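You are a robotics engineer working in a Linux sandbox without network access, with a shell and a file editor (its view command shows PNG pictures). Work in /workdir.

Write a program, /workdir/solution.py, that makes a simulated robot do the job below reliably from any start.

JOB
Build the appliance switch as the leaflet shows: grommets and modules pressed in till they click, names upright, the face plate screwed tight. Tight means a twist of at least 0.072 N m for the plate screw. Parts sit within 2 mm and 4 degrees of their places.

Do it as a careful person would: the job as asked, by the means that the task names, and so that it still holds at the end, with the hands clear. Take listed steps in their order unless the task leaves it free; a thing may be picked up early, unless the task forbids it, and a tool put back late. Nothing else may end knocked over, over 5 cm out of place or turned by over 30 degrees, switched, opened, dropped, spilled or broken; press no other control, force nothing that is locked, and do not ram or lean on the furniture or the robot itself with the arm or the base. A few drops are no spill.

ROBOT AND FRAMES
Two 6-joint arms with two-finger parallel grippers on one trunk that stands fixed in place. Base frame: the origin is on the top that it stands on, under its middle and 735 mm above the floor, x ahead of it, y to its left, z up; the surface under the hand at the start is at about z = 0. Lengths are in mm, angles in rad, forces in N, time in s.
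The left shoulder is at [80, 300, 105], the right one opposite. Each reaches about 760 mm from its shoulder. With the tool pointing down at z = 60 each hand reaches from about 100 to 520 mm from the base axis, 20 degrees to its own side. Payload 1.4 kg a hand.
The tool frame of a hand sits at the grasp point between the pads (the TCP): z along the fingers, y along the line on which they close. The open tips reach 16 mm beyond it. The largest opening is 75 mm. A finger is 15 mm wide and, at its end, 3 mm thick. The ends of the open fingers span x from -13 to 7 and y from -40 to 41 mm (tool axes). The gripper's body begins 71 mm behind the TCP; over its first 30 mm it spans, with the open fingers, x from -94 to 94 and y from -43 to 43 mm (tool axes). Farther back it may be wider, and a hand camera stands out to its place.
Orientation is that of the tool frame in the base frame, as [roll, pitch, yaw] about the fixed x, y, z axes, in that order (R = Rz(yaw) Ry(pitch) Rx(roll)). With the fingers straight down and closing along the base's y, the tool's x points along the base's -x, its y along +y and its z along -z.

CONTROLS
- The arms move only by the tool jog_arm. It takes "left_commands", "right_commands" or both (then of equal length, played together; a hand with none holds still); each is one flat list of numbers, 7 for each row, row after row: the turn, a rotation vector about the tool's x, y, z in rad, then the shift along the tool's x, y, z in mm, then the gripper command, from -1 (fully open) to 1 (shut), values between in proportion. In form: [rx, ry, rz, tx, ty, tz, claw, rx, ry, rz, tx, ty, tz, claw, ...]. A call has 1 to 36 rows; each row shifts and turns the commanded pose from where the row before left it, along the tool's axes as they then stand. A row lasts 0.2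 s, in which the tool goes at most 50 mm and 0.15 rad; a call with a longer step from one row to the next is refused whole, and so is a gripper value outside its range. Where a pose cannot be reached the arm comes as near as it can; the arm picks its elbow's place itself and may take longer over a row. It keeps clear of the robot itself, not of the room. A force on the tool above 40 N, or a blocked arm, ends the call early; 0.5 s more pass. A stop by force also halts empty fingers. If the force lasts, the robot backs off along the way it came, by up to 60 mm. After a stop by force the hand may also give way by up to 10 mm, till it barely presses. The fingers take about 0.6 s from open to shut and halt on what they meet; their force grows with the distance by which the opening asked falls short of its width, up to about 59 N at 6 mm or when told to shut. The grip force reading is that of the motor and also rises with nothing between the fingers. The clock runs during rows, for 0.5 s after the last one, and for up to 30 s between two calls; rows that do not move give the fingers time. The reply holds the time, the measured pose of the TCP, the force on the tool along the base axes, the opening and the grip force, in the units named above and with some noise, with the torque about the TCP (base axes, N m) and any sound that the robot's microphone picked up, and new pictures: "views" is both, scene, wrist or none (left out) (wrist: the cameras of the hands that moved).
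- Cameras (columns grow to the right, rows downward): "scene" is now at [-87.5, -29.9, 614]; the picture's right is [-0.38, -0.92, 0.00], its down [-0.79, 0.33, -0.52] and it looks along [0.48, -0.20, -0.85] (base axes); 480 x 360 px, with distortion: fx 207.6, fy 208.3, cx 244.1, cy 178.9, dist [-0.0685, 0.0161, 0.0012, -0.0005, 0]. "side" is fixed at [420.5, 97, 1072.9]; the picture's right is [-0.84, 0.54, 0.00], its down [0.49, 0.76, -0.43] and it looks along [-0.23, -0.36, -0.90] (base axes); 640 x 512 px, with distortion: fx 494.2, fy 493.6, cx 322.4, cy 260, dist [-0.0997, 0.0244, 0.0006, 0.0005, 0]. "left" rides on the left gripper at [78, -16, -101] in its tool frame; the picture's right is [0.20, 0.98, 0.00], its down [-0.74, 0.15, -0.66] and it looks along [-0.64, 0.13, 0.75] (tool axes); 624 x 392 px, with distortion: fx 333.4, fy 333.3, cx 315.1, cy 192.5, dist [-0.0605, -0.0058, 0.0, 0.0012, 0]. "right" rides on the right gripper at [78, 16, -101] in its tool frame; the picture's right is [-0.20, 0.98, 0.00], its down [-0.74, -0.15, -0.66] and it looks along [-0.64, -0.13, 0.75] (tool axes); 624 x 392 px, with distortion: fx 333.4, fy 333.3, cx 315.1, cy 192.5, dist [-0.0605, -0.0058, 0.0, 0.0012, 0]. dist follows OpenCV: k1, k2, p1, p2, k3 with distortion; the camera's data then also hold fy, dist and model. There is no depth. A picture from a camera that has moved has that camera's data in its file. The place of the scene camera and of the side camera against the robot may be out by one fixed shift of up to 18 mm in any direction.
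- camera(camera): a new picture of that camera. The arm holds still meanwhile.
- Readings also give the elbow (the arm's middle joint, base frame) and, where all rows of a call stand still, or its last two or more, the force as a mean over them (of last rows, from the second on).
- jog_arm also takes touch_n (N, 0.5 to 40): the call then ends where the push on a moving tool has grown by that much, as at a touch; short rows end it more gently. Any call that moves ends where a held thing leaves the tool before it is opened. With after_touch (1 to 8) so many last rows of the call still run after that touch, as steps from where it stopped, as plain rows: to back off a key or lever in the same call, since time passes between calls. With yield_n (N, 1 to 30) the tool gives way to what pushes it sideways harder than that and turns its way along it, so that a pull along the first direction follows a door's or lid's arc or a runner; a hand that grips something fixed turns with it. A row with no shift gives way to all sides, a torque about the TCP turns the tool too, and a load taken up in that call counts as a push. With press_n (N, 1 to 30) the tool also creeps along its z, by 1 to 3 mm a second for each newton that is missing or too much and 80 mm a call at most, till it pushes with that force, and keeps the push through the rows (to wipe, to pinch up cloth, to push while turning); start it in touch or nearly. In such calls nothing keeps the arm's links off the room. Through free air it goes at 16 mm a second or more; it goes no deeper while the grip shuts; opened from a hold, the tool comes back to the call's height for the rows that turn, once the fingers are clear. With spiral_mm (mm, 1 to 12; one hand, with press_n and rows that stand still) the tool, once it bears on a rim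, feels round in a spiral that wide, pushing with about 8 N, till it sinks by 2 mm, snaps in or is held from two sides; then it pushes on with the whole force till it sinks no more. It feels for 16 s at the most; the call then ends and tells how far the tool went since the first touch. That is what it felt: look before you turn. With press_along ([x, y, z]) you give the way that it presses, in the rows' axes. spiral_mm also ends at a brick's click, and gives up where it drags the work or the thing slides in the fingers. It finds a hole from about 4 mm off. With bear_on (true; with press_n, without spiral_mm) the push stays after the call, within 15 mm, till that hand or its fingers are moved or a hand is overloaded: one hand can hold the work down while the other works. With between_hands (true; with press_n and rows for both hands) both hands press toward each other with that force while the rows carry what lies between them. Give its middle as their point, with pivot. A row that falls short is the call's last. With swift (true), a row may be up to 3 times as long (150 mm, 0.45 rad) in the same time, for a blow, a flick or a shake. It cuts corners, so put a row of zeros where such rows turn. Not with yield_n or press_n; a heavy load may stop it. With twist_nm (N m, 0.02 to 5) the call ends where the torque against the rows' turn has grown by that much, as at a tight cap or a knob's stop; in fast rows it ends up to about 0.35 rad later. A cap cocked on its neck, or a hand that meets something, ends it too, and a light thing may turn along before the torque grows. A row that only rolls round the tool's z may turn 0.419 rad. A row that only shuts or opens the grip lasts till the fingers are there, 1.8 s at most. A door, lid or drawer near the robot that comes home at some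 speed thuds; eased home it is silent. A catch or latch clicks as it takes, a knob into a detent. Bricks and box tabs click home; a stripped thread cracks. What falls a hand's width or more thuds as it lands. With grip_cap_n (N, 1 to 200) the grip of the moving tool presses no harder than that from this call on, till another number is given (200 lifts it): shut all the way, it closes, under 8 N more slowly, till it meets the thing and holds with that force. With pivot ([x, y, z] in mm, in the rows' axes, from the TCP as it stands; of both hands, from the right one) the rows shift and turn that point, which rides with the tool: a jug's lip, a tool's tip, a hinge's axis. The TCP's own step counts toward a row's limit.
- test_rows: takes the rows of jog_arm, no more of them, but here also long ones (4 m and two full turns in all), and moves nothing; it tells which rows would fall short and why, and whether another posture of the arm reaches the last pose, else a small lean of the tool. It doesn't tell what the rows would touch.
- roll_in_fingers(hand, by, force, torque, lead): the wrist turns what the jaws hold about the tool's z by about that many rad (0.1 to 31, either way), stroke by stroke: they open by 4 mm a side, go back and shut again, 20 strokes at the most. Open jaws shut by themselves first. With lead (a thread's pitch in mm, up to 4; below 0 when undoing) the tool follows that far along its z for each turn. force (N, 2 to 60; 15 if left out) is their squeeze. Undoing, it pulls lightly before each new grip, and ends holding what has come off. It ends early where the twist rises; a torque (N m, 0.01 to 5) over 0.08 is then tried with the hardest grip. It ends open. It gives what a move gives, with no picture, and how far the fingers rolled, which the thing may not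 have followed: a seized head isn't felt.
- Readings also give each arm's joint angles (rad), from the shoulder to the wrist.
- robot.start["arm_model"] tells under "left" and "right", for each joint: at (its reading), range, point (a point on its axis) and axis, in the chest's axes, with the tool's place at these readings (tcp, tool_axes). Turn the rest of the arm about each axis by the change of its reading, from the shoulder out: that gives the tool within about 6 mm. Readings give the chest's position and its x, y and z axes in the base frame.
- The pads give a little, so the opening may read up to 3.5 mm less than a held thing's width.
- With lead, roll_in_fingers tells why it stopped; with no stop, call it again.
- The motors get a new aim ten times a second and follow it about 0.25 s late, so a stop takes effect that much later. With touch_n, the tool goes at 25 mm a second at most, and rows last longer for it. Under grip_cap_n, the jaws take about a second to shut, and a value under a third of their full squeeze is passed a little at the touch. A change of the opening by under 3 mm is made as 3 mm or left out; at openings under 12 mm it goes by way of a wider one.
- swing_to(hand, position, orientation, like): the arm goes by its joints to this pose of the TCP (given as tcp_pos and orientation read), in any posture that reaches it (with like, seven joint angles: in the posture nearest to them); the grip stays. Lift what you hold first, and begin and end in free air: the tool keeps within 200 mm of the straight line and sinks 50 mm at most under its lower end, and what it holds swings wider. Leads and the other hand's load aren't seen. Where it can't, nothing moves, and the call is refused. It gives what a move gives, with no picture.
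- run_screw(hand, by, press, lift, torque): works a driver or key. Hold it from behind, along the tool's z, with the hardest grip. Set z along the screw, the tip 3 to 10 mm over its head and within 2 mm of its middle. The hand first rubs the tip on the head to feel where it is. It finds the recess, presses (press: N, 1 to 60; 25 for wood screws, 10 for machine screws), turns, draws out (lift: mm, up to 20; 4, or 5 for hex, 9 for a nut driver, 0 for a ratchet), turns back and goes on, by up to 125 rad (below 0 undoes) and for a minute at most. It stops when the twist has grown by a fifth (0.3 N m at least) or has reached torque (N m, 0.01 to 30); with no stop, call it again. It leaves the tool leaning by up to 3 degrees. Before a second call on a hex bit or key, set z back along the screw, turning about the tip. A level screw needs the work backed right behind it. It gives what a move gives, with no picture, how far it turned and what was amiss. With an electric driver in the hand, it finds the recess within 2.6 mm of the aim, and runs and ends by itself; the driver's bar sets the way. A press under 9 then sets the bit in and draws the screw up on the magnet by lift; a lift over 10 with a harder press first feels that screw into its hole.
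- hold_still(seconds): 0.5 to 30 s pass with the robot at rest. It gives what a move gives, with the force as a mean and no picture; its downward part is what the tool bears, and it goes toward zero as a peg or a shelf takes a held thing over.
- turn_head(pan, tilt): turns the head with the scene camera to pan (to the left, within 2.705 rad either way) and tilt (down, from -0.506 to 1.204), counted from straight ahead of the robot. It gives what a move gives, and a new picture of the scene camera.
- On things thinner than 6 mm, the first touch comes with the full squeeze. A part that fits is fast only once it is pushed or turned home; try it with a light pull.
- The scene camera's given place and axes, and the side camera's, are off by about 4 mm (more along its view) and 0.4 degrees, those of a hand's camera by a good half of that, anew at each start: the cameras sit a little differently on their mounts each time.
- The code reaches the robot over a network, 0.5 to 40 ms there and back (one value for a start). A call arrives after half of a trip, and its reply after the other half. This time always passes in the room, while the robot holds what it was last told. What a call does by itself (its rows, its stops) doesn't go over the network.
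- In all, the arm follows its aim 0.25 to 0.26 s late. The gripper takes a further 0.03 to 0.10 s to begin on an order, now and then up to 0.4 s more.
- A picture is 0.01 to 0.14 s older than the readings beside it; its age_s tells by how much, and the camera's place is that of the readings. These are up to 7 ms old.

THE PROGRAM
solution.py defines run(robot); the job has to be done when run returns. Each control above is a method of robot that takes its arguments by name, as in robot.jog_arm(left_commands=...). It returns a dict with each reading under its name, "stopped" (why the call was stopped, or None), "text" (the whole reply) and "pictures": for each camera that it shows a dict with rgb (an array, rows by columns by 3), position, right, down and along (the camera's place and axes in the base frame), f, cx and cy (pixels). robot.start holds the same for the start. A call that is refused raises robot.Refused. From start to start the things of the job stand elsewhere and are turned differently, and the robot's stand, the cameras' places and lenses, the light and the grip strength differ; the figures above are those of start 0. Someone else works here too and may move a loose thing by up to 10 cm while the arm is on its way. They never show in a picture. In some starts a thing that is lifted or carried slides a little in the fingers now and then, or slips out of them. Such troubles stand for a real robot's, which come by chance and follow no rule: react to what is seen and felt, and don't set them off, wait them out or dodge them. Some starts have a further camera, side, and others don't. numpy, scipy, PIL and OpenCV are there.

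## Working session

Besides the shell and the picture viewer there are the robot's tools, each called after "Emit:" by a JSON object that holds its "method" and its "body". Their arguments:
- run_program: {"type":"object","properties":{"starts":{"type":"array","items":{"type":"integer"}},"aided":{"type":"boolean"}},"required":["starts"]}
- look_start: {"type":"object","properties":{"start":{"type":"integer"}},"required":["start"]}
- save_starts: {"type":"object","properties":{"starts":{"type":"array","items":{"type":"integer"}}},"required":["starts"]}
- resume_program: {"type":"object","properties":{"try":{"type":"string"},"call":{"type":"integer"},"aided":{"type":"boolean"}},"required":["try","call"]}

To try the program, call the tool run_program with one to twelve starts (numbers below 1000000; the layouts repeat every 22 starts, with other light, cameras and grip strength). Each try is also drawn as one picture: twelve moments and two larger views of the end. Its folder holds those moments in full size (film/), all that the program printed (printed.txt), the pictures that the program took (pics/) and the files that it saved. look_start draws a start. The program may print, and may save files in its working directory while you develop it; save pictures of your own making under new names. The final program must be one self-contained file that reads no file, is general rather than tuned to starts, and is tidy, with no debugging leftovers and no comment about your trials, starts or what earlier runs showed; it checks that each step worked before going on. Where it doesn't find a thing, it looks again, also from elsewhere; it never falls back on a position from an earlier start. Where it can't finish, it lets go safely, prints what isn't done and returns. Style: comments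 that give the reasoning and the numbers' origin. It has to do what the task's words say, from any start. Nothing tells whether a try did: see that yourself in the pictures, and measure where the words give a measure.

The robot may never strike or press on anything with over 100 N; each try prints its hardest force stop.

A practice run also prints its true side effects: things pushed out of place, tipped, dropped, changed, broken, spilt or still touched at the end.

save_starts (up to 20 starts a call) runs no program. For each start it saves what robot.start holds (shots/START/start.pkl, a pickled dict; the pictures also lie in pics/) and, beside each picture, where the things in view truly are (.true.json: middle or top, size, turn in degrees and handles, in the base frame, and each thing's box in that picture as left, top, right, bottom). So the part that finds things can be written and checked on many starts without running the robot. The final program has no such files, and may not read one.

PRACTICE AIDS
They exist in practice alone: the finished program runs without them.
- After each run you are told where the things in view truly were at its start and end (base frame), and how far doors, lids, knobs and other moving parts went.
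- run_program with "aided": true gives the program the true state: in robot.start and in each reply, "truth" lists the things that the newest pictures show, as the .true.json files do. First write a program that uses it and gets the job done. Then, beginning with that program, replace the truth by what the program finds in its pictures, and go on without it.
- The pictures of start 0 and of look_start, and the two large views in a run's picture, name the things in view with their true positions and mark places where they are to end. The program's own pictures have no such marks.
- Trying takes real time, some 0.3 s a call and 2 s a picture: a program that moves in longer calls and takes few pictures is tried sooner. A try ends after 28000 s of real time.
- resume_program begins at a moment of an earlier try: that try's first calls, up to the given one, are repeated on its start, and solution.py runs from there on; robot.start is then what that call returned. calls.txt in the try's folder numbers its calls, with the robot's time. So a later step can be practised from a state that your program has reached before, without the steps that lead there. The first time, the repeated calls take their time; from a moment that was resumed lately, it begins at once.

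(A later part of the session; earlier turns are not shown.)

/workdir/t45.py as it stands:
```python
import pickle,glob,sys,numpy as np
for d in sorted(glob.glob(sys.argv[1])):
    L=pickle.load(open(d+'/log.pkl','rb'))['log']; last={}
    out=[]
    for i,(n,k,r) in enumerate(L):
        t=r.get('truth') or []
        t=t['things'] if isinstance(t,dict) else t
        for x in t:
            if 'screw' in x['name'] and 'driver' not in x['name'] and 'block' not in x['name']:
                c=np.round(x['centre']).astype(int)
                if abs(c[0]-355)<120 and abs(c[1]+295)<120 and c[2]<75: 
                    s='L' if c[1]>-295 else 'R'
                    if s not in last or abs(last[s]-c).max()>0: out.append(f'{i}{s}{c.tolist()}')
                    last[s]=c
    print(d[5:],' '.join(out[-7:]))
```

Emit:
{"method": "run_program", "body": {"starts": [118,135,138,134,136,127,129,130,131,133,137,139], "aided": true}}

```text
start 118: the program ran to its end; ended at 2499 s after 1349 calls; force stops 0; side effects: none; picture: runs/058_start118/film.png
truly, at the start (base frame, mm): grid yoke middle [214.0, -59.0, 22.0], turned -98.0 degrees; grid yoke middle [291.0, -69.0, 22.0], turned -98.0 degrees; face plate middle [417.0, -86.0, 22.0], turned -98.0 degrees; cable grommet middle [408.0, -469.0, 8.0], turned -92.0 degrees; cable grommet middle [408.0, -520.0, 8.0], turned -114.0 degrees; oven switch module middle [342.0, -519.0, 17.0], turned -84.0 degrees; hob switch module middle [252.0, -569.0, 17.0], turned -63.0 degrees; hood switch module middle [353.0, -667.0, 17.0], turned -121.0 degrees; boiling tap switch module middle [159.0, -365.0, 17.0], turned -84.0 degrees; fridge switch module middle [143.0, -602.0, 17.0], turned -75.0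 degrees; freezer switch module middle [399.0, -580.0, 17.0], turned -96.0 degrees; dishwasher switch module middle [179.0, -505.0, 17.0], turned -68.0 degrees; wine cooler switch module middle [297.0, -466.0, 17.0], turned -111.0 degrees; plate screw middle [475.0, -546.0, 21.0], turned -72.0 degrees; leg socket middle [356.0, 243.0, 28.0], turned -90.0 degrees; levelling foot middle [465.0, 243.0, 21.0], turned -90.0 degrees
truly, at the end (base frame, mm): grid yoke middle [320.0, -294.0, 52.0], turned -90.0 degrees; grid yoke middle [383.0, -293.0, 52.0], turned -90.0 degrees; face plate middle [352.0, -293.0, 64.0], turned -90.0 degrees; cable grommet middle [364.0, -265.0, 23.0], turned -152.0 degrees; cable grommet middle [364.0, -321.0, 23.0], turned 7.0 degrees; oven switch module middle [383.0, -253.0, 55.0], turned -90.0 degrees; hob switch module middle [383.0, -280.0, 55.0], turned -90.0 degrees; hood switch module middle [384.0, -307.0, 55.0], turned -90.0 degrees; boiling tap switch module middle [384.0, -334.0, 55.0], turned -90.0 degrees; fridge switch module middle [320.0, -253.0, 56.0], turned -90.0 degrees; freezer switch module middle [320.0, -280.0, 55.0], turned -90.0 degrees; dishwasher switch module middle [320.0, -307.0, 56.0], turned -90.0 degrees; wine cooler switch module middle [320.0, -334.0, 56.0], turned -90.0 degrees; leg socket middle [356.0, 243.0, 28.0], turned -90.0 degrees; levelling foot middle [465.0, 243.0, 21.0], turned -90.0 degrees; socket block middle [310.0, 243.0, 9.0], turned -90.0 degrees
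truly, parts that move: way bar (green end pushed in: it drives in; red: o slides from -5 (shut) to 5 (open) mm: 5 at the start, 5 to 5 on the way, 5 at the end
right screw: it keeps standing on the rim
The switch is built.

start 135: the program ran to its end; ended at 2438 s after 1432 calls; force stops 0; side effects: none; picture: runs/058_start135/film.png
truly, at the start (base frame, mm): grid yoke middle [191.0, -59.0, 22.0], turned -93.0 degrees; grid yoke middle [269.0, -62.0, 22.0], turned -93.0 degrees; face plate middle [396.0, -68.0, 22.0], turned -93.0 degrees; cable grommet middle [372.0, -468.0, 8.0], turned -104.0 degrees; cable grommet middle [320.0, -558.0, 8.0], turned -120.0 degrees; oven switch module middle [313.0, -498.0, 17.0], turned -99.0 degrees; hob switch module middle [175.0, -574.0, 17.0], turned -96.0 degrees; hood switch module middle [390.0, -597.0, 17.0], turned -104.0 degrees; boiling tap switch module middle [196.0, -400.0, 17.0], turned -58.0 degrees; fridge switch module middle [254.0, -661.0, 17.0], turned -87.0 degrees; freezer switch module middle [204.0, -453.0, 17.0], turned -106.0 degrees; dishwasher switch module middle [172.0, -513.0, 17.0], turned -125.0 degrees; wine cooler switch module middle [318.0, -447.0, 17.0], turned -78.0 degrees; plate screw middle [445.0, -516.0, 21.0], turned -98.0 degrees; leg socket middle [356.0, 243.0, 28.0], turned -90.0 degrees; levelling foot middle [465.0, 243.0, 21.0], turned -90.0 degrees
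truly, at the end (base frame, mm): grid yoke middle [320.0, -295.0, 52.0], turned -90.0 degrees; grid yoke middle [385.0, -295.0, 52.0], turned -90.0 degrees; face plate middle [353.0, -295.0, 64.0], turned -90.0 degrees; cable grommet middle [364.0, -267.0, 23.0], turned -164.0 degrees; cable grommet middle [365.0, -323.0, 23.0], turned 31.0 degrees; oven switch module middle [385.0, -254.0, 56.0], turned -90.0 degrees; hob switch module middle [385.0, -281.0, 56.0], turned -90.0 degrees; hood switch module middle [385.0, -308.0, 56.0], turned -90.0 degrees; boiling tap switch module middle [385.0, -335.0, 56.0], turned -90.0 degrees; fridge switch module middle [320.0, -254.0, 56.0], turned -90.0 degrees; freezer switch module middle [321.0, -281.0, 56.0], turned -90.0 degrees; dishwasher switch module middle [321.0, -308.0, 56.0], turned -90.0 degrees; wine cooler switch module middle [320.0, -335.0, 55.0], turned -91.0 degrees; leg socket middle [356.0, 243.0, 28.0], turned -90.0 degrees; levelling foot middle [465.0, 243.0, 21.0], turned -90.0 degrees; socket block middle [310.0, 243.0, 9.0], turned -90.0 degrees
truly, parts that move: way bar (green end pushed in: it drives in; red: o slides from -5 (shut) to 5 (open) mm: 5 at the start, 5 to 5 on the way, 5 at the end
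The switch is built.

start 138: the program ran to its end; ended at 2211 s after 1227 calls; force stops 0; side effects: none; picture: runs/058_start138/film.png
truly, at the start (base frame, mm): grid yoke middle [171.0, -64.0, 22.0], turned -93.0 degrees; grid yoke middle [249.0, -69.0, 22.0], turned -93.0 degrees; face plate middle [375.0, -76.0, 22.0], turned -93.0 degrees; cable grommet middle [402.0, -461.0, 8.0], turned -79.0 degrees; cable grommet middle [384.0, -511.0, 8.0], turned -84.0 degrees; oven switch module middle [386.0, -557.0, 17.0], turned -97.0 degrees; hob switch module middle [121.0, -514.0, 17.0], turned -119.0 degrees; hood switch module middle [211.0, -569.0, 17.0], turned -60.0 degrees; boiling tap switch module middle [163.0, -352.0, 17.0], turned -59.0 degrees; fridge switch module middle [153.0, -590.0, 17.0], turned -91.0 degrees; freezer switch module middle [319.0, -599.0, 17.0], turned -96.0 degrees; dishwasher switch module middle [304.0, -505.0, 17.0], turned -109.0 degrees; wine cooler switch module middle [327.0, -456.0, 17.0], turned -103.0 degrees; leg socket middle [356.0, 243.0, 28.0], turned -90.0 degrees; levelling foot middle [465.0, 243.0, 21.0], turned -90.0 degrees; socket block middle [310.0, 243.0, 9.0], turned -90.0 degrees
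truly, at the end (base frame, mm): grid yoke middle [321.0, -293.0, 52.0], turned -90.0 degrees; grid yoke middle [384.0, -293.0, 52.0], turned -90.0 degrees; face plate middle [353.0, -293.0, 64.0], turned -90.0 degrees; cable grommet middle [365.0, -265.0, 23.0], turned -139.0 degrees; cable grommet middle [365.0, -321.0, 23.0], turned 7.0 degrees; oven switch module middle [384.0, -253.0, 55.0], turned -91.0 degrees; hob switch module middle [384.0, -280.0, 55.0], turned -90.0 degrees; hood switch module middle [384.0, -307.0, 55.0], turned -90.0 degrees; boiling tap switch module middle [384.0, -334.0, 55.0], turned -90.0 degrees; fridge switch module middle [321.0, -253.0, 56.0], turned -90.0 degrees; freezer switch module middle [321.0, -280.0, 55.0], turned -90.0 degrees; dishwasher switch module middle [321.0, -307.0, 55.0], turned -91.0 degrees; wine cooler switch module middle [321.0, -334.0, 55.0], turned -90.0 degrees; leg socket middle [356.0, 243.0, 28.0], turned -90.0 degrees; levelling foot middle [465.0, 243.0, 21.0], turned -90.0 degrees; socket block middle [310.0, 243.0, 9.0], turned -90.0 degrees
truly, parts that move: way bar (green end pushed in: it drives in; red: o slides from -5 (shut) to 5 (open) mm: 5 at the start, 5 to 5 on the way, 5 at the end; electric cross screwdriver shaft turns from 0 (shut) to 360 (open) degrees: -0 at the start, -0 to -0 on the way, -0 at the end
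left screw: the hand has been pushed off the screw
The switch is built.

start 134: the program ran to its end; ended at 2088 s after 1151 calls; force stops 0; side effects: none; picture: runs/058_start134/film.png
truly, at the start (base frame, mm): grid yoke middle [231.0, -61.0, 22.0], turned -95.0 degrees; grid yoke middle [309.0, -68.0, 22.0], turned -95.0 degrees; face plate middle [435.0, -80.0, 22.0], turned -95.0 degrees; cable grommet middle [355.0, -454.0, 8.0], turned -118.0 degrees; cable grommet middle [367.0, -529.0, 8.0], turned -89.0 degrees; oven switch module middle [299.0, -499.0, 17.0], turned -99.0 degrees; hob switch module middle [178.0, -482.0, 17.0], turned -104.0 degrees; hood switch module middle [368.0, -639.0, 17.0], turned -69.0 degrees; boiling tap switch module middle [192.0, -431.0, 17.0], turned -118.0 degrees; fridge switch module middle [193.0, -596.0, 17.0], turned -104.0 degrees; freezer switch module middle [259.0, -594.0, 17.0], turned -90.0 degrees; dishwasher switch module middle [237.0, -515.0, 17.0], turned -95.0 degrees; wine cooler switch module middle [297.0, -453.0, 17.0], turned -85.0 degrees; leg socket middle [356.0, 243.0, 28.0], turned -90.0 degrees; levelling foot middle [465.0, 243.0, 21.0], turned -90.0 degrees; socket block middle [310.0, 243.0, 9.0], turned -90.0 degrees
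truly, at the end (base frame, mm): grid yoke middle [321.0, -294.0, 52.0], turned -90.0 degrees; grid yoke middle [385.0, -294.0, 52.0], turned -90.0 degrees; face plate middle [354.0, -293.0, 64.0], turned -90.0 degrees; cable grommet middle [365.0, -266.0, 23.0], turned -177.0 degrees; cable grommet middle [365.0, -322.0, 23.0], turned 92.0 degrees; oven switch module middle [385.0, -253.0, 56.0], turned -90.0 degrees; hob switch module middle [385.0, -280.0, 56.0], turned -90.0 degrees; hood switch module middle [385.0, -307.0, 56.0], turned -90.0 degrees; boiling tap switch module middle [385.0, -334.0, 55.0], turned -90.0 degrees; fridge switch module middle [321.0, -253.0, 56.0], turned -90.0 degrees; freezer switch module middle [321.0, -280.0, 56.0], turned -91.0 degrees; dishwasher switch module middle [321.0, -307.0, 56.0], turned -90.0 degrees; wine cooler switch module middle [321.0, -334.0, 56.0], turned -90.0 degrees; leg socket middle [356.0, 243.0, 28.0], turned -90.0 degrees; levelling foot middle [465.0, 243.0, 21.0], turned -90.0 degrees; socket block middle [310.0, 243.0, 9.0], turned -90.0 degrees
truly, parts that move: way bar (green end pushed in: it drives in; red: o slides from -5 (shut) to 5 (open) mm: 5 at the start, 5 to 5 on the way, 5 at the end; electric cross screwdriver shaft turns from 0 (shut) to 360 (open) degrees: -0 at the start, -0 to -0 on the way, -0 at the end
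The switch is built.

start 136: the program ran to its end; ended at 2219 s after 1159 calls; force stops 1, the hardest at 105 N; side effects: none; picture: runs/058_start136/film.png
truly, at the start (base frame, mm): grid yoke middle [157.0, -119.0, 22.0], turned -82.0 degrees; grid yoke middle [234.0, -109.0, 22.0], turned -82.0 degrees; face plate middle [360.0, -91.0, 22.0], turned -82.0 degrees; cable grommet middle [390.0, -454.0, 8.0], turned -69.0 degrees; cable grommet middle [379.0, -519.0, 8.0], turned -90.0 degrees; oven switch module middle [329.0, -518.0, 17.0], turned -103.0 degrees; hob switch module middle [154.0, -497.0, 17.0], turned -74.0 degrees; hood switch module middle [398.0, -641.0, 17.0], turned -88.0 degrees; boiling tap switch module middle [189.0, -418.0, 17.0], turned -124.0 degrees; fridge switch module middle [242.0, -577.0, 17.0], turned -85.0 degrees; freezer switch module middle [358.0, -586.0, 17.0], turned -66.0 degrees; dishwasher switch module middle [250.0, -451.0, 17.0], turned -87.0 degrees; wine cooler switch module middle [322.0, -449.0, 17.0], turned -100.0 degrees; leg socket middle [356.0, 243.0, 28.0], turned -90.0 degrees; levelling foot middle [465.0, 243.0, 21.0], turned -90.0 degrees; socket block middle [310.0, 243.0, 9.0], turned -90.0 degrees
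truly, at the end (base frame, mm): grid yoke middle [321.0, -296.0, 52.0], turned -90.0 degrees; grid yoke middle [385.0, -296.0, 52.0], turned -90.0 degrees; face plate middle [353.0, -297.0, 64.0], turned -90.0 degrees; cable grommet middle [365.0, -268.0, 23.0], turned -128.0 degrees; cable grommet middle [365.0, -324.0, 23.0], turned -148.0 degrees; oven switch module middle [385.0, -255.0, 56.0], turned -90.0 degrees; hob switch module middle [385.0, -282.0, 56.0], turned -90.0 degrees; hood switch module middle [385.0, -309.0, 56.0], turned -90.0 degrees; boiling tap switch module middle [385.0, -336.0, 55.0], turned -90.0 degrees; fridge switch module middle [321.0, -256.0, 56.0], turned -90.0 degrees; freezer switch module middle [321.0, -283.0, 56.0], turned -90.0 degrees; dishwasher switch module middle [321.0, -310.0, 55.0], turned -90.0 degrees; wine cooler switch module middle [321.0, -337.0, 56.0], turned -90.0 degrees; leg socket middle [356.0, 243.0, 28.0], turned -90.0 degrees; levelling foot middle [465.0, 243.0, 21.0], turned -90.0 degrees; socket block middle [310.0, 243.0, 9.0], turned -90.0 degrees
truly, parts that move: way bar (green end pushed in: it drives in; red: o slides from -5 (shut) to 5 (open) mm: 5 at the start, 5 to 5 on the way, 5 at the end; electric cross screwdriver shaft turns from 0 (shut) to 360 (open) degrees: -0 at the start, -0 to -0 on the way, -0 at the end
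right grommet: it is not home yet
left screw: stopped in row 1 (right hand): the force on the tool passed its limit at 105 N (the readings are from after the stop); the commanded pose is now the measured one
The switch is built.

start 127: the program ran to its end; ended at 2565 s after 1327 calls; force stops 0; side effects: none; picture: runs/058_start127/film.png
truly, at the start (base frame, mm): grid yoke middle [152.0, -59.0, 22.0], turned -100.0 degrees; grid yoke middle [229.0, -72.0, 22.0], turned -100.0 degrees; face plate middle [354.0, -93.0, 22.0], turned -100.0 degrees; cable grommet middle [290.0, -454.0, 8.0], turned -89.0 degrees; cable grommet middle [366.0, -451.0, 8.0], turned -103.0 degrees; oven switch module middle [297.0, -510.0, 17.0], turned -106.0 degrees; hob switch module middle [190.0, -555.0, 17.0], turned -92.0 degrees; hood switch module middle [402.0, -612.0, 17.0], turned -88.0 degrees; boiling tap switch module middle [183.0, -369.0, 17.0], turned -100.0 degrees; fridge switch module middle [160.0, -615.0, 17.0], turned -125.0 degrees; freezer switch module middle [412.0, -562.0, 17.0], turned -55.0 degrees; dishwasher switch module middle [184.0, -479.0, 17.0], turned -88.0 degrees; wine cooler switch module middle [201.0, -420.0, 17.0], turned -89.0 degrees; plate screw middle [500.0, -505.0, 21.0], turned -109.0 degrees; leg socket middle [356.0, 243.0, 28.0], turned -90.0 degrees; levelling foot middle [465.0, 243.0, 21.0], turned -90.0 degrees
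truly, at the end (base frame, mm): grid yoke middle [322.0, -294.0, 52.0], turned -90.0 degrees; grid yoke middle [386.0, -294.0, 52.0], turned -90.0 degrees; face plate middle [354.0, -294.0, 64.0], turned -90.0 degrees; cable grommet middle [366.0, -322.0, 23.0], turned 32.0 degrees; cable grommet middle [366.0, -266.0, 23.0], turned -163.0 degrees; oven switch module middle [386.0, -254.0, 55.0], turned -90.0 degrees; hob switch module middle [386.0, -281.0, 55.0], turned -90.0 degrees; hood switch module middle [386.0, -308.0, 55.0], turned -90.0 degrees; boiling tap switch module middle [385.0, -335.0, 55.0], turned -90.0 degrees; fridge switch module middle [322.0, -254.0, 55.0], turned -90.0 degrees; freezer switch module middle [322.0, -281.0, 55.0], turned -90.0 degrees; dishwasher switch module middle [322.0, -308.0, 56.0], turned -91.0 degrees; wine cooler switch module middle [322.0, -335.0, 55.0], turned -90.0 degrees; leg socket middle [356.0, 243.0, 28.0], turned -90.0 degrees; levelling foot middle [465.0, 243.0, 21.0], turned -90.0 degrees; socket block middle [310.0, 243.0, 9.0], turned -90.0 degrees
truly, parts that move: way bar (green end pushed in: it drives in; red: o slides from -5 (shut) to 5 (open) mm: 5 at the start, 5 to 5 on the way, 5 at the end; electric cross screwdriver shaft turns from 0 (shut) to 360 (open) degrees: -0 at the start, -0 to -0 on the way, -0 at the end
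face plate: it keeps standing on the rim
face plate: it is not home yet
The switch is built.

start 129: the program ran to its end; ended at 1912 s after 955 calls; force stops 0; side effects: none; picture: runs/058_start129/film.png
truly, at the start (base frame, mm): grid yoke middle [182.0, -102.0, 22.0], turned -90.0 degrees; grid yoke middle [260.0, -102.0, 22.0], turned -90.0 degrees; face plate middle [387.0, -103.0, 22.0], turned -90.0 degrees; cable grommet middle [354.0, -448.0, 8.0], turned -115.0 degrees; cable grommet middle [384.0, -521.0, 8.0], turned -107.0 degrees; oven switch module middle [296.0, -503.0, 17.0], turned -90.0 degrees; hob switch module middle [134.0, -477.0, 17.0], turned -61.0 degrees; hood switch module middle [319.0, -669.0, 17.0], turned -72.0 degrees; boiling tap switch module middle [181.0, -356.0, 17.0], turned -62.0 degrees; fridge switch module middle [197.0, -620.0, 17.0], turned -92.0 degrees; freezer switch module middle [364.0, -597.0, 17.0], turned -55.0 degrees; dishwasher switch module middle [299.0, -581.0, 17.0], turned -74.0 degrees; wine cooler switch module middle [225.0, -445.0, 17.0], turned -124.0 degrees; leg socket middle [356.0, 243.0, 28.0], turned -90.0 degrees; levelling foot middle [465.0, 243.0, 21.0], turned -90.0 degrees; socket block middle [310.0, 243.0, 9.0], turned -90.0 degrees
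truly, at the end (base frame, mm): grid yoke middle [322.0, -294.0, 52.0], turned -90.0 degrees; grid yoke middle [386.0, -294.0, 52.0], turned -90.0 degrees; face plate middle [354.0, -294.0, 64.0], turned -90.0 degrees; cable grommet middle [366.0, -266.0, 23.0], turned -174.0 degrees; cable grommet middle [366.0, -322.0, 23.0], turned 15.0 degrees; oven switch module middle [386.0, -254.0, 56.0], turned -90.0 degrees; hob switch module middle [386.0, -281.0, 56.0], turned -90.0 degrees; hood switch module middle [386.0, -308.0, 56.0], turned -91.0 degrees; boiling tap switch module middle [386.0, -335.0, 56.0], turned -90.0 degrees; fridge switch module middle [322.0, -254.0, 56.0], turned -91.0 degrees; freezer switch module middle [322.0, -281.0, 56.0], turned -91.0 degrees; dishwasher switch module middle [322.0, -308.0, 56.0], turned -91.0 degrees; wine cooler switch module middle [322.0, -335.0, 56.0], turned -90.0 degrees; leg socket middle [356.0, 243.0, 28.0], turned -90.0 degrees; levelling foot middle [465.0, 243.0, 21.0], turned -90.0 degrees; socket block middle [310.0, 243.0, 9.0], turned -90.0 degrees
The switch is built.

start 130: the program ran to its end; ended at 2047 s after 1224 calls; force stops 0; side effects: none; picture: runs/058_start130/film.png
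truly, at the start (base frame, mm): grid yoke middle [175.0, -88.0, 22.0], turned -90.0 degrees; grid yoke middle [253.0, -89.0, 22.0], turned -90.0 degrees; face plate middle [380.0, -90.0, 22.0], turned -90.0 degrees; cable grommet middle [429.0, -449.0, 8.0], turned -112.0 degrees; cable grommet middle [425.0, -506.0, 8.0], turned -115.0 degrees; oven switch module middle [187.0, -419.0, 17.0], turned -90.0 degrees; hob switch module middle [182.0, -543.0, 17.0], turned -102.0 degrees; hood switch module middle [302.0, -652.0, 17.0], turned -104.0 degrees; boiling tap switch module middle [233.0, -470.0, 17.0], turned -90.0 degrees; fridge switch module middle [143.0, -593.0, 17.0], turned -107.0 degrees; freezer switch module middle [308.0, -516.0, 17.0], turned -104.0 degrees; dishwasher switch module middle [117.0, -418.0, 17.0], turned -105.0 degrees; wine cooler switch module middle [305.0, -440.0, 17.0], turned -94.0 degrees; leg socket middle [356.0, 243.0, 28.0], turned -90.0 degrees; levelling foot middle [465.0, 243.0, 21.0], turned -90.0 degrees; socket block middle [310.0, 243.0, 9.0], turned -90.0 degrees
truly, at the end (base frame, mm): grid yoke middle [322.0, -294.0, 52.0], turned -90.0 degrees; grid yoke middle [386.0, -294.0, 52.0], turned -90.0 degrees; face plate middle [354.0, -294.0, 64.0], turned -90.0 degrees; cable grommet middle [366.0, -266.0, 23.0], turned -172.0 degrees; cable grommet middle [366.0, -322.0, 23.0], turned -25.0 degrees; oven switch module middle [386.0, -254.0, 56.0], turned -90.0 degrees; hob switch module middle [386.0, -281.0, 56.0], turned -90.0 degrees; hood switch module middle [386.0, -308.0, 56.0], turned -90.0 degrees; boiling tap switch module middle [386.0, -335.0, 55.0], turned -90.0 degrees; fridge switch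 module middle [322.0, -254.0, 56.0], turned -91.0 degrees; freezer switch module middle [322.0, -281.0, 56.0], turned -90.0 degrees; dishwasher switch module middle [322.0, -308.0, 56.0], turned -90.0 degrees; wine cooler switch module middle [322.0, -335.0, 56.0], turned -90.0 degrees; leg socket middle [356.0, 243.0, 28.0], turned -90.0 degrees; levelling foot middle [465.0, 243.0, 21.0], turned -90.0 degrees; socket block middle [310.0, 243.0, 9.0], turned -90.0 degrees
truly, parts that move: way bar (green end pushed in: it drives in; red: o slides from -5 (shut) to 5 (open) mm: 5 at the start, 5 to 5 on the way, 5 at the end; electric cross screwdriver shaft turns from 0 (shut) to 360 (open) degrees: -0 at the start, -0 to -0 on the way, -0 at the end
The switch is built.

start 131: the program ran to its end; ended at 1923 s after 1022 calls; force stops 0; side effects: none; picture: runs/058_start131/film.png
truly, at the start (base frame, mm): grid yoke middle [128.0, -94.0, 22.0], turned -87.0 degrees; grid yoke middle [206.0, -90.0, 22.0], turned -87.0 degrees; face plate middle [333.0, -83.0, 22.0], turned -87.0 degrees; cable grommet middle [415.0, -440.0, 8.0], turned -94.0 degrees; cable grommet middle [420.0, -524.0, 8.0], turned -67.0 degrees; oven switch module middle [339.0, -512.0, 17.0], turned -87.0 degrees; hob switch module middle [157.0, -478.0, 17.0], turned -86.0 degrees; hood switch module middle [341.0, -658.0, 17.0], turned -100.0 degrees; boiling tap switch module middle [163.0, -405.0, 17.0], turned -68.0 degrees; fridge switch module middle [190.0, -560.0, 17.0], turned -107.0 degrees; freezer switch module middle [273.0, -575.0, 17.0], turned -103.0 degrees; dishwasher switch module middle [244.0, -473.0, 17.0], turned -58.0 degrees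; wine cooler switch module middle [335.0, -463.0, 17.0], turned -80.0 degrees; leg socket middle [356.0, 243.0, 28.0], turned -90.0 degrees; levelling foot middle [465.0, 243.0, 21.0], turned -90.0 degrees; socket block middle [310.0, 243.0, 9.0], turned -90.0 degrees
truly, at the end (base frame, mm): grid yoke middle [321.0, -293.0, 52.0], turned -90.0 degrees; grid yoke middle [385.0, -293.0, 52.0], turned -90.0 degrees; face plate middle [353.0, -294.0, 64.0], turned -90.0 degrees; cable grommet middle [365.0, -265.0, 23.0], turned -154.0 degrees; cable grommet middle [365.0, -321.0, 23.0], turned 52.0 degrees; oven switch module middle [385.0, -253.0, 56.0], turned -91.0 degrees; hob switch module middle [385.0, -280.0, 56.0], turned -90.0 degrees; hood switch module middle [385.0, -307.0, 56.0], turned -90.0 degrees; boiling tap switch module middle [385.0, -334.0, 56.0], turned -90.0 degrees; fridge switch module middle [321.0, -253.0, 56.0], turned -91.0 degrees; freezer switch module middle [321.0, -280.0, 56.0], turned -91.0 degrees; dishwasher switch module middle [321.0, -307.0, 56.0], turned -91.0 degrees; wine cooler switch module middle [320.0, -334.0, 56.0], turned -90.0 degrees; leg socket middle [356.0, 243.0, 28.0], turned -90.0 degrees; levelling foot middle [465.0, 243.0, 21.0], turned -90.0 degrees; socket block middle [310.0, 243.0, 9.0], turned -90.0 degrees
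truly, parts that move: way bar (green end pushed in: it drives in; red: o slides from -5 (shut) to 5 (open) mm: 5 at the start, 5 to 5 on the way, 5 at the end; electric cross screwdriver shaft turns from 0 (shut) to 360 (open) degrees: -0 at the start, -0 to -0 on the way, -0 at the end
dishes module: the module is not where it was seen
The switch is built.

start 133: the program ran to its end; ended at 1959 s after 1052 calls; force stops 0; side effects: none; picture: runs/058_start133/film.png
truly, at the start (base frame, mm): grid yoke middle [234.0, -94.0, 22.0], turned -91.0 degrees; grid yoke middle [312.0, -96.0, 22.0], turned -91.0 degrees; face plate middle [439.0, -99.0, 22.0], turned -91.0 degrees; cable grommet middle [363.0, -447.0, 8.0], turned -115.0 degrees; cable grommet middle [390.0, -538.0, 8.0], turned -60.0 degrees; oven switch module middle [304.0, -522.0, 17.0], turned -82.0 degrees; hob switch module middle [170.0, -509.0, 17.0], turned -85.0 degrees; hood switch module middle [340.0, -665.0, 17.0], turned -89.0 degrees; boiling tap switch module middle [193.0, -451.0, 17.0], turned -56.0 degrees; fridge switch module middle [112.0, -559.0, 17.0], turned -108.0 degrees; freezer switch module middle [325.0, -614.0, 17.0], turned -70.0 degrees; dishwasher switch module middle [243.0, -533.0, 17.0], turned -92.0 degrees; wine cooler switch module middle [272.0, -456.0, 17.0], turned -85.0 degrees; leg socket middle [356.0, 243.0, 28.0], turned -90.0 degrees; levelling foot middle [465.0, 243.0, 21.0], turned -90.0 degrees; socket block middle [310.0, 243.0, 9.0], turned -90.0 degrees
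truly, at the end (base frame, mm): grid yoke middle [321.0, -294.0, 52.0], turned -90.0 degrees; grid yoke middle [385.0, -294.0, 52.0], turned -90.0 degrees; face plate middle [353.0, -294.0, 64.0], turned -90.0 degrees; cable grommet middle [365.0, -266.0, 23.0], turned -175.0 degrees; cable grommet middle [365.0, -322.0, 23.0], turned 29.0 degrees; oven switch module middle [385.0, -253.0, 56.0], turned -90.0 degrees; hob switch module middle [385.0, -280.0, 56.0], turned -90.0 degrees; hood switch module middle [385.0, -307.0, 55.0], turned -90.0 degrees; boiling tap switch module middle [385.0, -334.0, 56.0], turned -90.0 degrees; fridge switch module middle [321.0, -253.0, 56.0], turned -90.0 degrees; freezer switch module middle [321.0, -280.0, 56.0], turned -90.0 degrees; dishwasher switch module middle [321.0, -307.0, 56.0], turned -90.0 degrees; wine cooler switch module middle [321.0, -334.0, 56.0], turned -90.0 degrees; leg socket middle [356.0, 243.0, 28.0], turned -90.0 degrees; levelling foot middle [465.0, 243.0, 21.0], turned -90.0 degrees; socket block middle [310.0, 243.0, 9.0], turned -90.0 degrees
truly, parts that move: way bar (green end pushed in: it drives in; red: o slides from -5 (shut) to 5 (open) mm: 5 at the start, 5 to 5 on the way, 5 at the end; electric cross screwdriver shaft turns from 0 (shut) to 360 (open) degrees: 0 at the start, 0 to 0 on the way, 0 at the end
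The switch is built.

start 137: the program ran to its end; ended at 1898 s after 1044 calls; force stops 0; side effects: none; picture: runs/058_start137/film.png
truly, at the start (base frame, mm): grid yoke middle [165.0, -57.0, 22.0], turned -98.0 degrees; grid yoke middle [242.0, -69.0, 22.0], turned -98.0 degrees; face plate middle [368.0, -87.0, 22.0], turned -98.0 degrees; cable grommet middle [353.0, -442.0, 8.0], turned -98.0 degrees; cable grommet middle [398.0, -478.0, 8.0], turned -100.0 degrees; oven switch module middle [339.0, -499.0, 17.0], turned -96.0 degrees; hob switch module middle [142.0, -494.0, 17.0], turned -90.0 degrees; hood switch module middle [360.0, -675.0, 17.0], turned -99.0 degrees; boiling tap switch module middle [169.0, -426.0, 17.0], turned -109.0 degrees; fridge switch module middle [302.0, -640.0, 17.0], turned -98.0 degrees; freezer switch module middle [317.0, -578.0, 17.0], turned -75.0 degrees; dishwasher switch module middle [252.0, -548.0, 17.0], turned -69.0 degrees; wine cooler switch module middle [293.0, -448.0, 17.0], turned -78.0 degrees; leg socket middle [356.0, 243.0, 28.0], turned -90.0 degrees; levelling foot middle [465.0, 243.0, 21.0], turned -90.0 degrees; socket block middle [310.0, 243.0, 9.0], turned -90.0 degrees
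truly, at the end (base frame, mm): grid yoke middle [321.0, -294.0, 52.0], turned -90.0 degrees; grid yoke middle [385.0, -294.0, 52.0], turned -90.0 degrees; face plate middle [353.0, -294.0, 64.0], turned -90.0 degrees; cable grommet middle [365.0, -266.0, 23.0], turned -159.0 degrees; cable grommet middle [365.0, -322.0, 23.0], turned 19.0 degrees; oven switch module middle [385.0, -253.0, 56.0], turned -90.0 degrees; hob switch module middle [385.0, -280.0, 56.0], turned -90.0 degrees; hood switch module middle [385.0, -307.0, 56.0], turned -90.0 degrees; boiling tap switch module middle [384.0, -334.0, 56.0], turned -90.0 degrees; fridge switch module middle [321.0, -253.0, 56.0], turned -91.0 degrees; freezer switch module middle [321.0, -280.0, 56.0], turned -91.0 degrees; dishwasher switch module middle [321.0, -307.0, 56.0], turned -91.0 degrees; wine cooler switch module middle [321.0, -334.0, 55.0], turned -90.0 degrees; leg socket middle [356.0, 243.0, 28.0], turned -90.0 degrees; levelling foot middle [465.0, 243.0, 21.0], turned -90.0 degrees; socket block middle [310.0, 243.0, 9.0], turned -90.0 degrees
truly, parts that move: way bar (green end pushed in: it drives in; red: o slides from -5 (shut) to 5 (open) mm: 5 at the start, 5 to 5 on the way, 5 at the end
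The switch is built.

start 139: the program ran to its end; ended at 2052 s after 1190 calls; force stops 0; side effects: none; picture: runs/058_start139/film.png
truly, at the start (base frame, mm): grid yoke middle [178.0, -97.0, 22.0], turned -87.0 degrees; grid yoke middle [255.0, -92.0, 22.0], turned -87.0 degrees; face plate middle [382.0, -85.0, 22.0], turned -87.0 degrees; cable grommet middle [398.0, -461.0, 8.0], turned -95.0 degrees; cable grommet middle [390.0, -513.0, 8.0], turned -90.0 degrees; oven switch module middle [341.0, -517.0, 17.0], turned -95.0 degrees; hob switch module middle [213.0, -575.0, 17.0], turned -91.0 degrees; hood switch module middle [378.0, -608.0, 17.0], turned -68.0 degrees; boiling tap switch module middle [186.0, -368.0, 17.0], turned -83.0 degrees; fridge switch module middle [272.0, -643.0, 17.0], turned -129.0 degrees; freezer switch module middle [312.0, -590.0, 17.0], turned -95.0 degrees; dishwasher switch module middle [185.0, -501.0, 17.0], turned -100.0 degrees; wine cooler switch module middle [293.0, -457.0, 17.0], turned -73.0 degrees; leg socket middle [356.0, 243.0, 28.0], turned -90.0 degrees; levelling foot middle [465.0, 243.0, 21.0], turned -90.0 degrees; socket block middle [310.0, 243.0, 9.0], turned -90.0 degrees
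truly, at the end (base frame, mm): grid yoke middle [321.0, -293.0, 52.0], turned -90.0 degrees; grid yoke middle [385.0, -293.0, 52.0], turned -90.0 degrees; face plate middle [353.0, -294.0, 64.0], turned -90.0 degrees; cable grommet middle [365.0, -265.0, 23.0], turned -155.0 degrees; cable grommet middle [365.0, -321.0, 23.0], turned -29.0 degrees; oven switch module middle [385.0, -253.0, 56.0], turned -90.0 degrees; hob switch module middle [385.0, -280.0, 56.0], turned -90.0 degrees; hood switch module middle [385.0, -307.0, 55.0], turned -90.0 degrees; boiling tap switch module middle [386.0, -334.0, 55.0], turned -90.0 degrees; fridge switch module middle [321.0, -253.0, 56.0], turned -90.0 degrees; freezer switch module middle [321.0, -280.0, 56.0], turned -90.0 degrees; dishwasher switch module middle [321.0, -307.0, 56.0], turned -90.0 degrees; wine cooler switch module middle [321.0, -334.0, 56.0], turned -90.0 degrees; leg socket middle [356.0, 243.0, 28.0], turned -90.0 degrees; levelling foot middle [465.0, 243.0, 21.0], turned -90.0 degrees; socket block middle [310.0, 243.0, 9.0], turned -90.0 degrees
truly, parts that move: way bar (green end pushed in: it drives in; red: o slides from -5 (shut) to 5 (open) mm: 5 at the start, 5 to 5 on the way, 5 at the end; electric cross screwdriver shaft turns from 0 (shut) to 360 (open) degrees: -0 at the start, -0 to -0 on the way, -0 at the end
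oven module: from close by, the module has another colour
oven module: the module is not where it was seen
The switch is built.
```

```bash
cd /workdir; cp -r src src_058; python3 t97.py 'runs/058*'; python3 t45.py 'runs/058*'; grep -n "105 N" runs/058_start136/notes.txt | head; grep -n "pushed off" runs/058_start138/notes.txt | head -3; grep -n "== .*screw" runs/058_start136/notes.txt runs/058_start138/notes.txt
```

```text
058_start118 strokes 32 truth
058_start127 strokes 32 truth
058_start129 strokes 32 truth
058_start130 strokes 32 truth
058_start131 strokes 32 truth
058_start133 strokes 32 truth
058_start134 strokes 32 truth
058_start135 strokes 32 truth
058_start136 strokes 32 truth
   968 jog_ rows 1  o15.7 d[ 0. -3.  0.  0.] z97.7 stopped in row 1 (right hand): the force on the tool passed its limit at 105 N (
058_start137 strokes 32 truth
058_start138 strokes 33 truth
058_start139 strokes 32 truth
058_start118 1175L[352, -233, 63] 1184L[352, -233, 62] 1245R[353, -354, 64] 1287R[353, -354, 63] 1302L[351, -233, 62] 1302R[352, -354, 63] 1314R[352, -354, 62]
058_start127 1195R[354, -355, 65] 1222R[354, -355, 64] 1252R[354, -355, 63] 1273L[353, -234, 62] 1281L[354, -234, 62] 1282R[354, -355, 62] 1289L[353, -234, 62]
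058_start129 808L[354, -234, 62] 832R[354, -354, 65] 861R[354, -354, 64] 891R[354, -354, 63] 918R[354, -354, 62] 940L[353, -234, 62] 949L[354, -234, 62]
058_start130 881R[354, -355, 65] 893L[354, -234, 63] 974L[354, -234, 62] 1082R[354, -355, 64] 1106R[354, -355, 63] 1157R[354, -355, 62] 1207R[354, -354, 62]
058_start131 861L[353, -233, 63] 862L[353, -233, 62] 942R[354, -354, 64] 949R[353, -354, 64] 958R[353, -353, 64] 969R[353, -353, 63] 993R[353, -353, 62]
058_start133 846R[354, -354, 65] 854L[353, -234, 62] 896R[353, -354, 65] 935R[353, -354, 64] 963R[353, -354, 63] 977L[353, -233, 62] 1011R[353, -354, 62]
058_start134 916L[353, -234, 63] 945L[353, -234, 62] 1038L[353, -233, 62] 1047R[354, -354, 64] 1082R[353, -354, 64] 1083R[353, -354, 63] 1116R[353, -354, 62]
058_start135 1234R[354, -355, 64] 1349R[353, -355, 64] 1367L[352, -234, 62] 1367R[353, -355, 63] 1374L[352, -235, 62] 1375L[352, -234, 62] 1391R[353, -355, 62]
058_start136 967R[354, -357, 65] 986L[353, -236, 62] 996R[354, -356, 65] 1049R[354, -356, 64] 1088R[354, -356, 63] 1115R[354, -356, 62] 1152R[353, -356, 62]
058_start137 842L[354, -234, 62] 875L[353, -234, 62] 875R[354, -354, 65] 927R[354, -354, 64] 943R[353, -354, 64] 966R[353, -354, 63] 1002R[353, -354, 62]
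058_start138 968L[353, -234, 63] 977L[353, -234, 62] 1057L[353, -233, 62] 1094R[354, -354, 64] 1104R[353, -354, 64] 1159R[353, -354, 63] 1189R[353, -354, 62]
058_start139 963L[353, -233, 63] 972L[353, -233, 62] 1055R[353, -354, 65] 1056R[353, -354, 64] 1121R[353, -354, 63] 1131L[352, -233, 62] 1151R[353, -354, 62]
413:[968 v177 1792s]   !! send stopped in row 1 (right hand): the force on the tool passed its limit at 105 N (the readings are from after the stop); the commanded pose is now the m
394:[1035 v167 1816s]   !! turn_in the hand has been pushed off the screw
runs/058_start136/notes.txt:336:[571 v146 920s] == left screw call 571
runs/058_start136/notes.txt:360:[627 v159 1040s] == right screw call 627
runs/058_start136/notes.txt:387:[704 v174 1211s] == start left screw call 704
runs/058_start136/notes.txt:396:[780 v175 1395s] == start right screw call 780
runs/058_start136/notes.txt:405:[859 v176 1575s] == tighten left screw call 859
runs/058_start136/notes.txt:420:[1028 v178 1915s] == tighten right screw call 1028
runs/058_start138/notes.txt:317:[556 v138 874s] == left screw call 556
runs/058_start138/notes.txt:341:[605 v151 969s] == right screw call 605
runs/058_start138/notes.txt:365:[657 v164 1048s] == start left screw call 657
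runs/058_start138/notes.txt:374:[794 v165 1296s] == start right screw call 794
runs/058_start138/notes.txt:383:[890 v166 1501s] == tighten left screw call 890
runs/058_start138/notes.txt:399:[1079 v168 1880s] == tighten right screw call 1079
```

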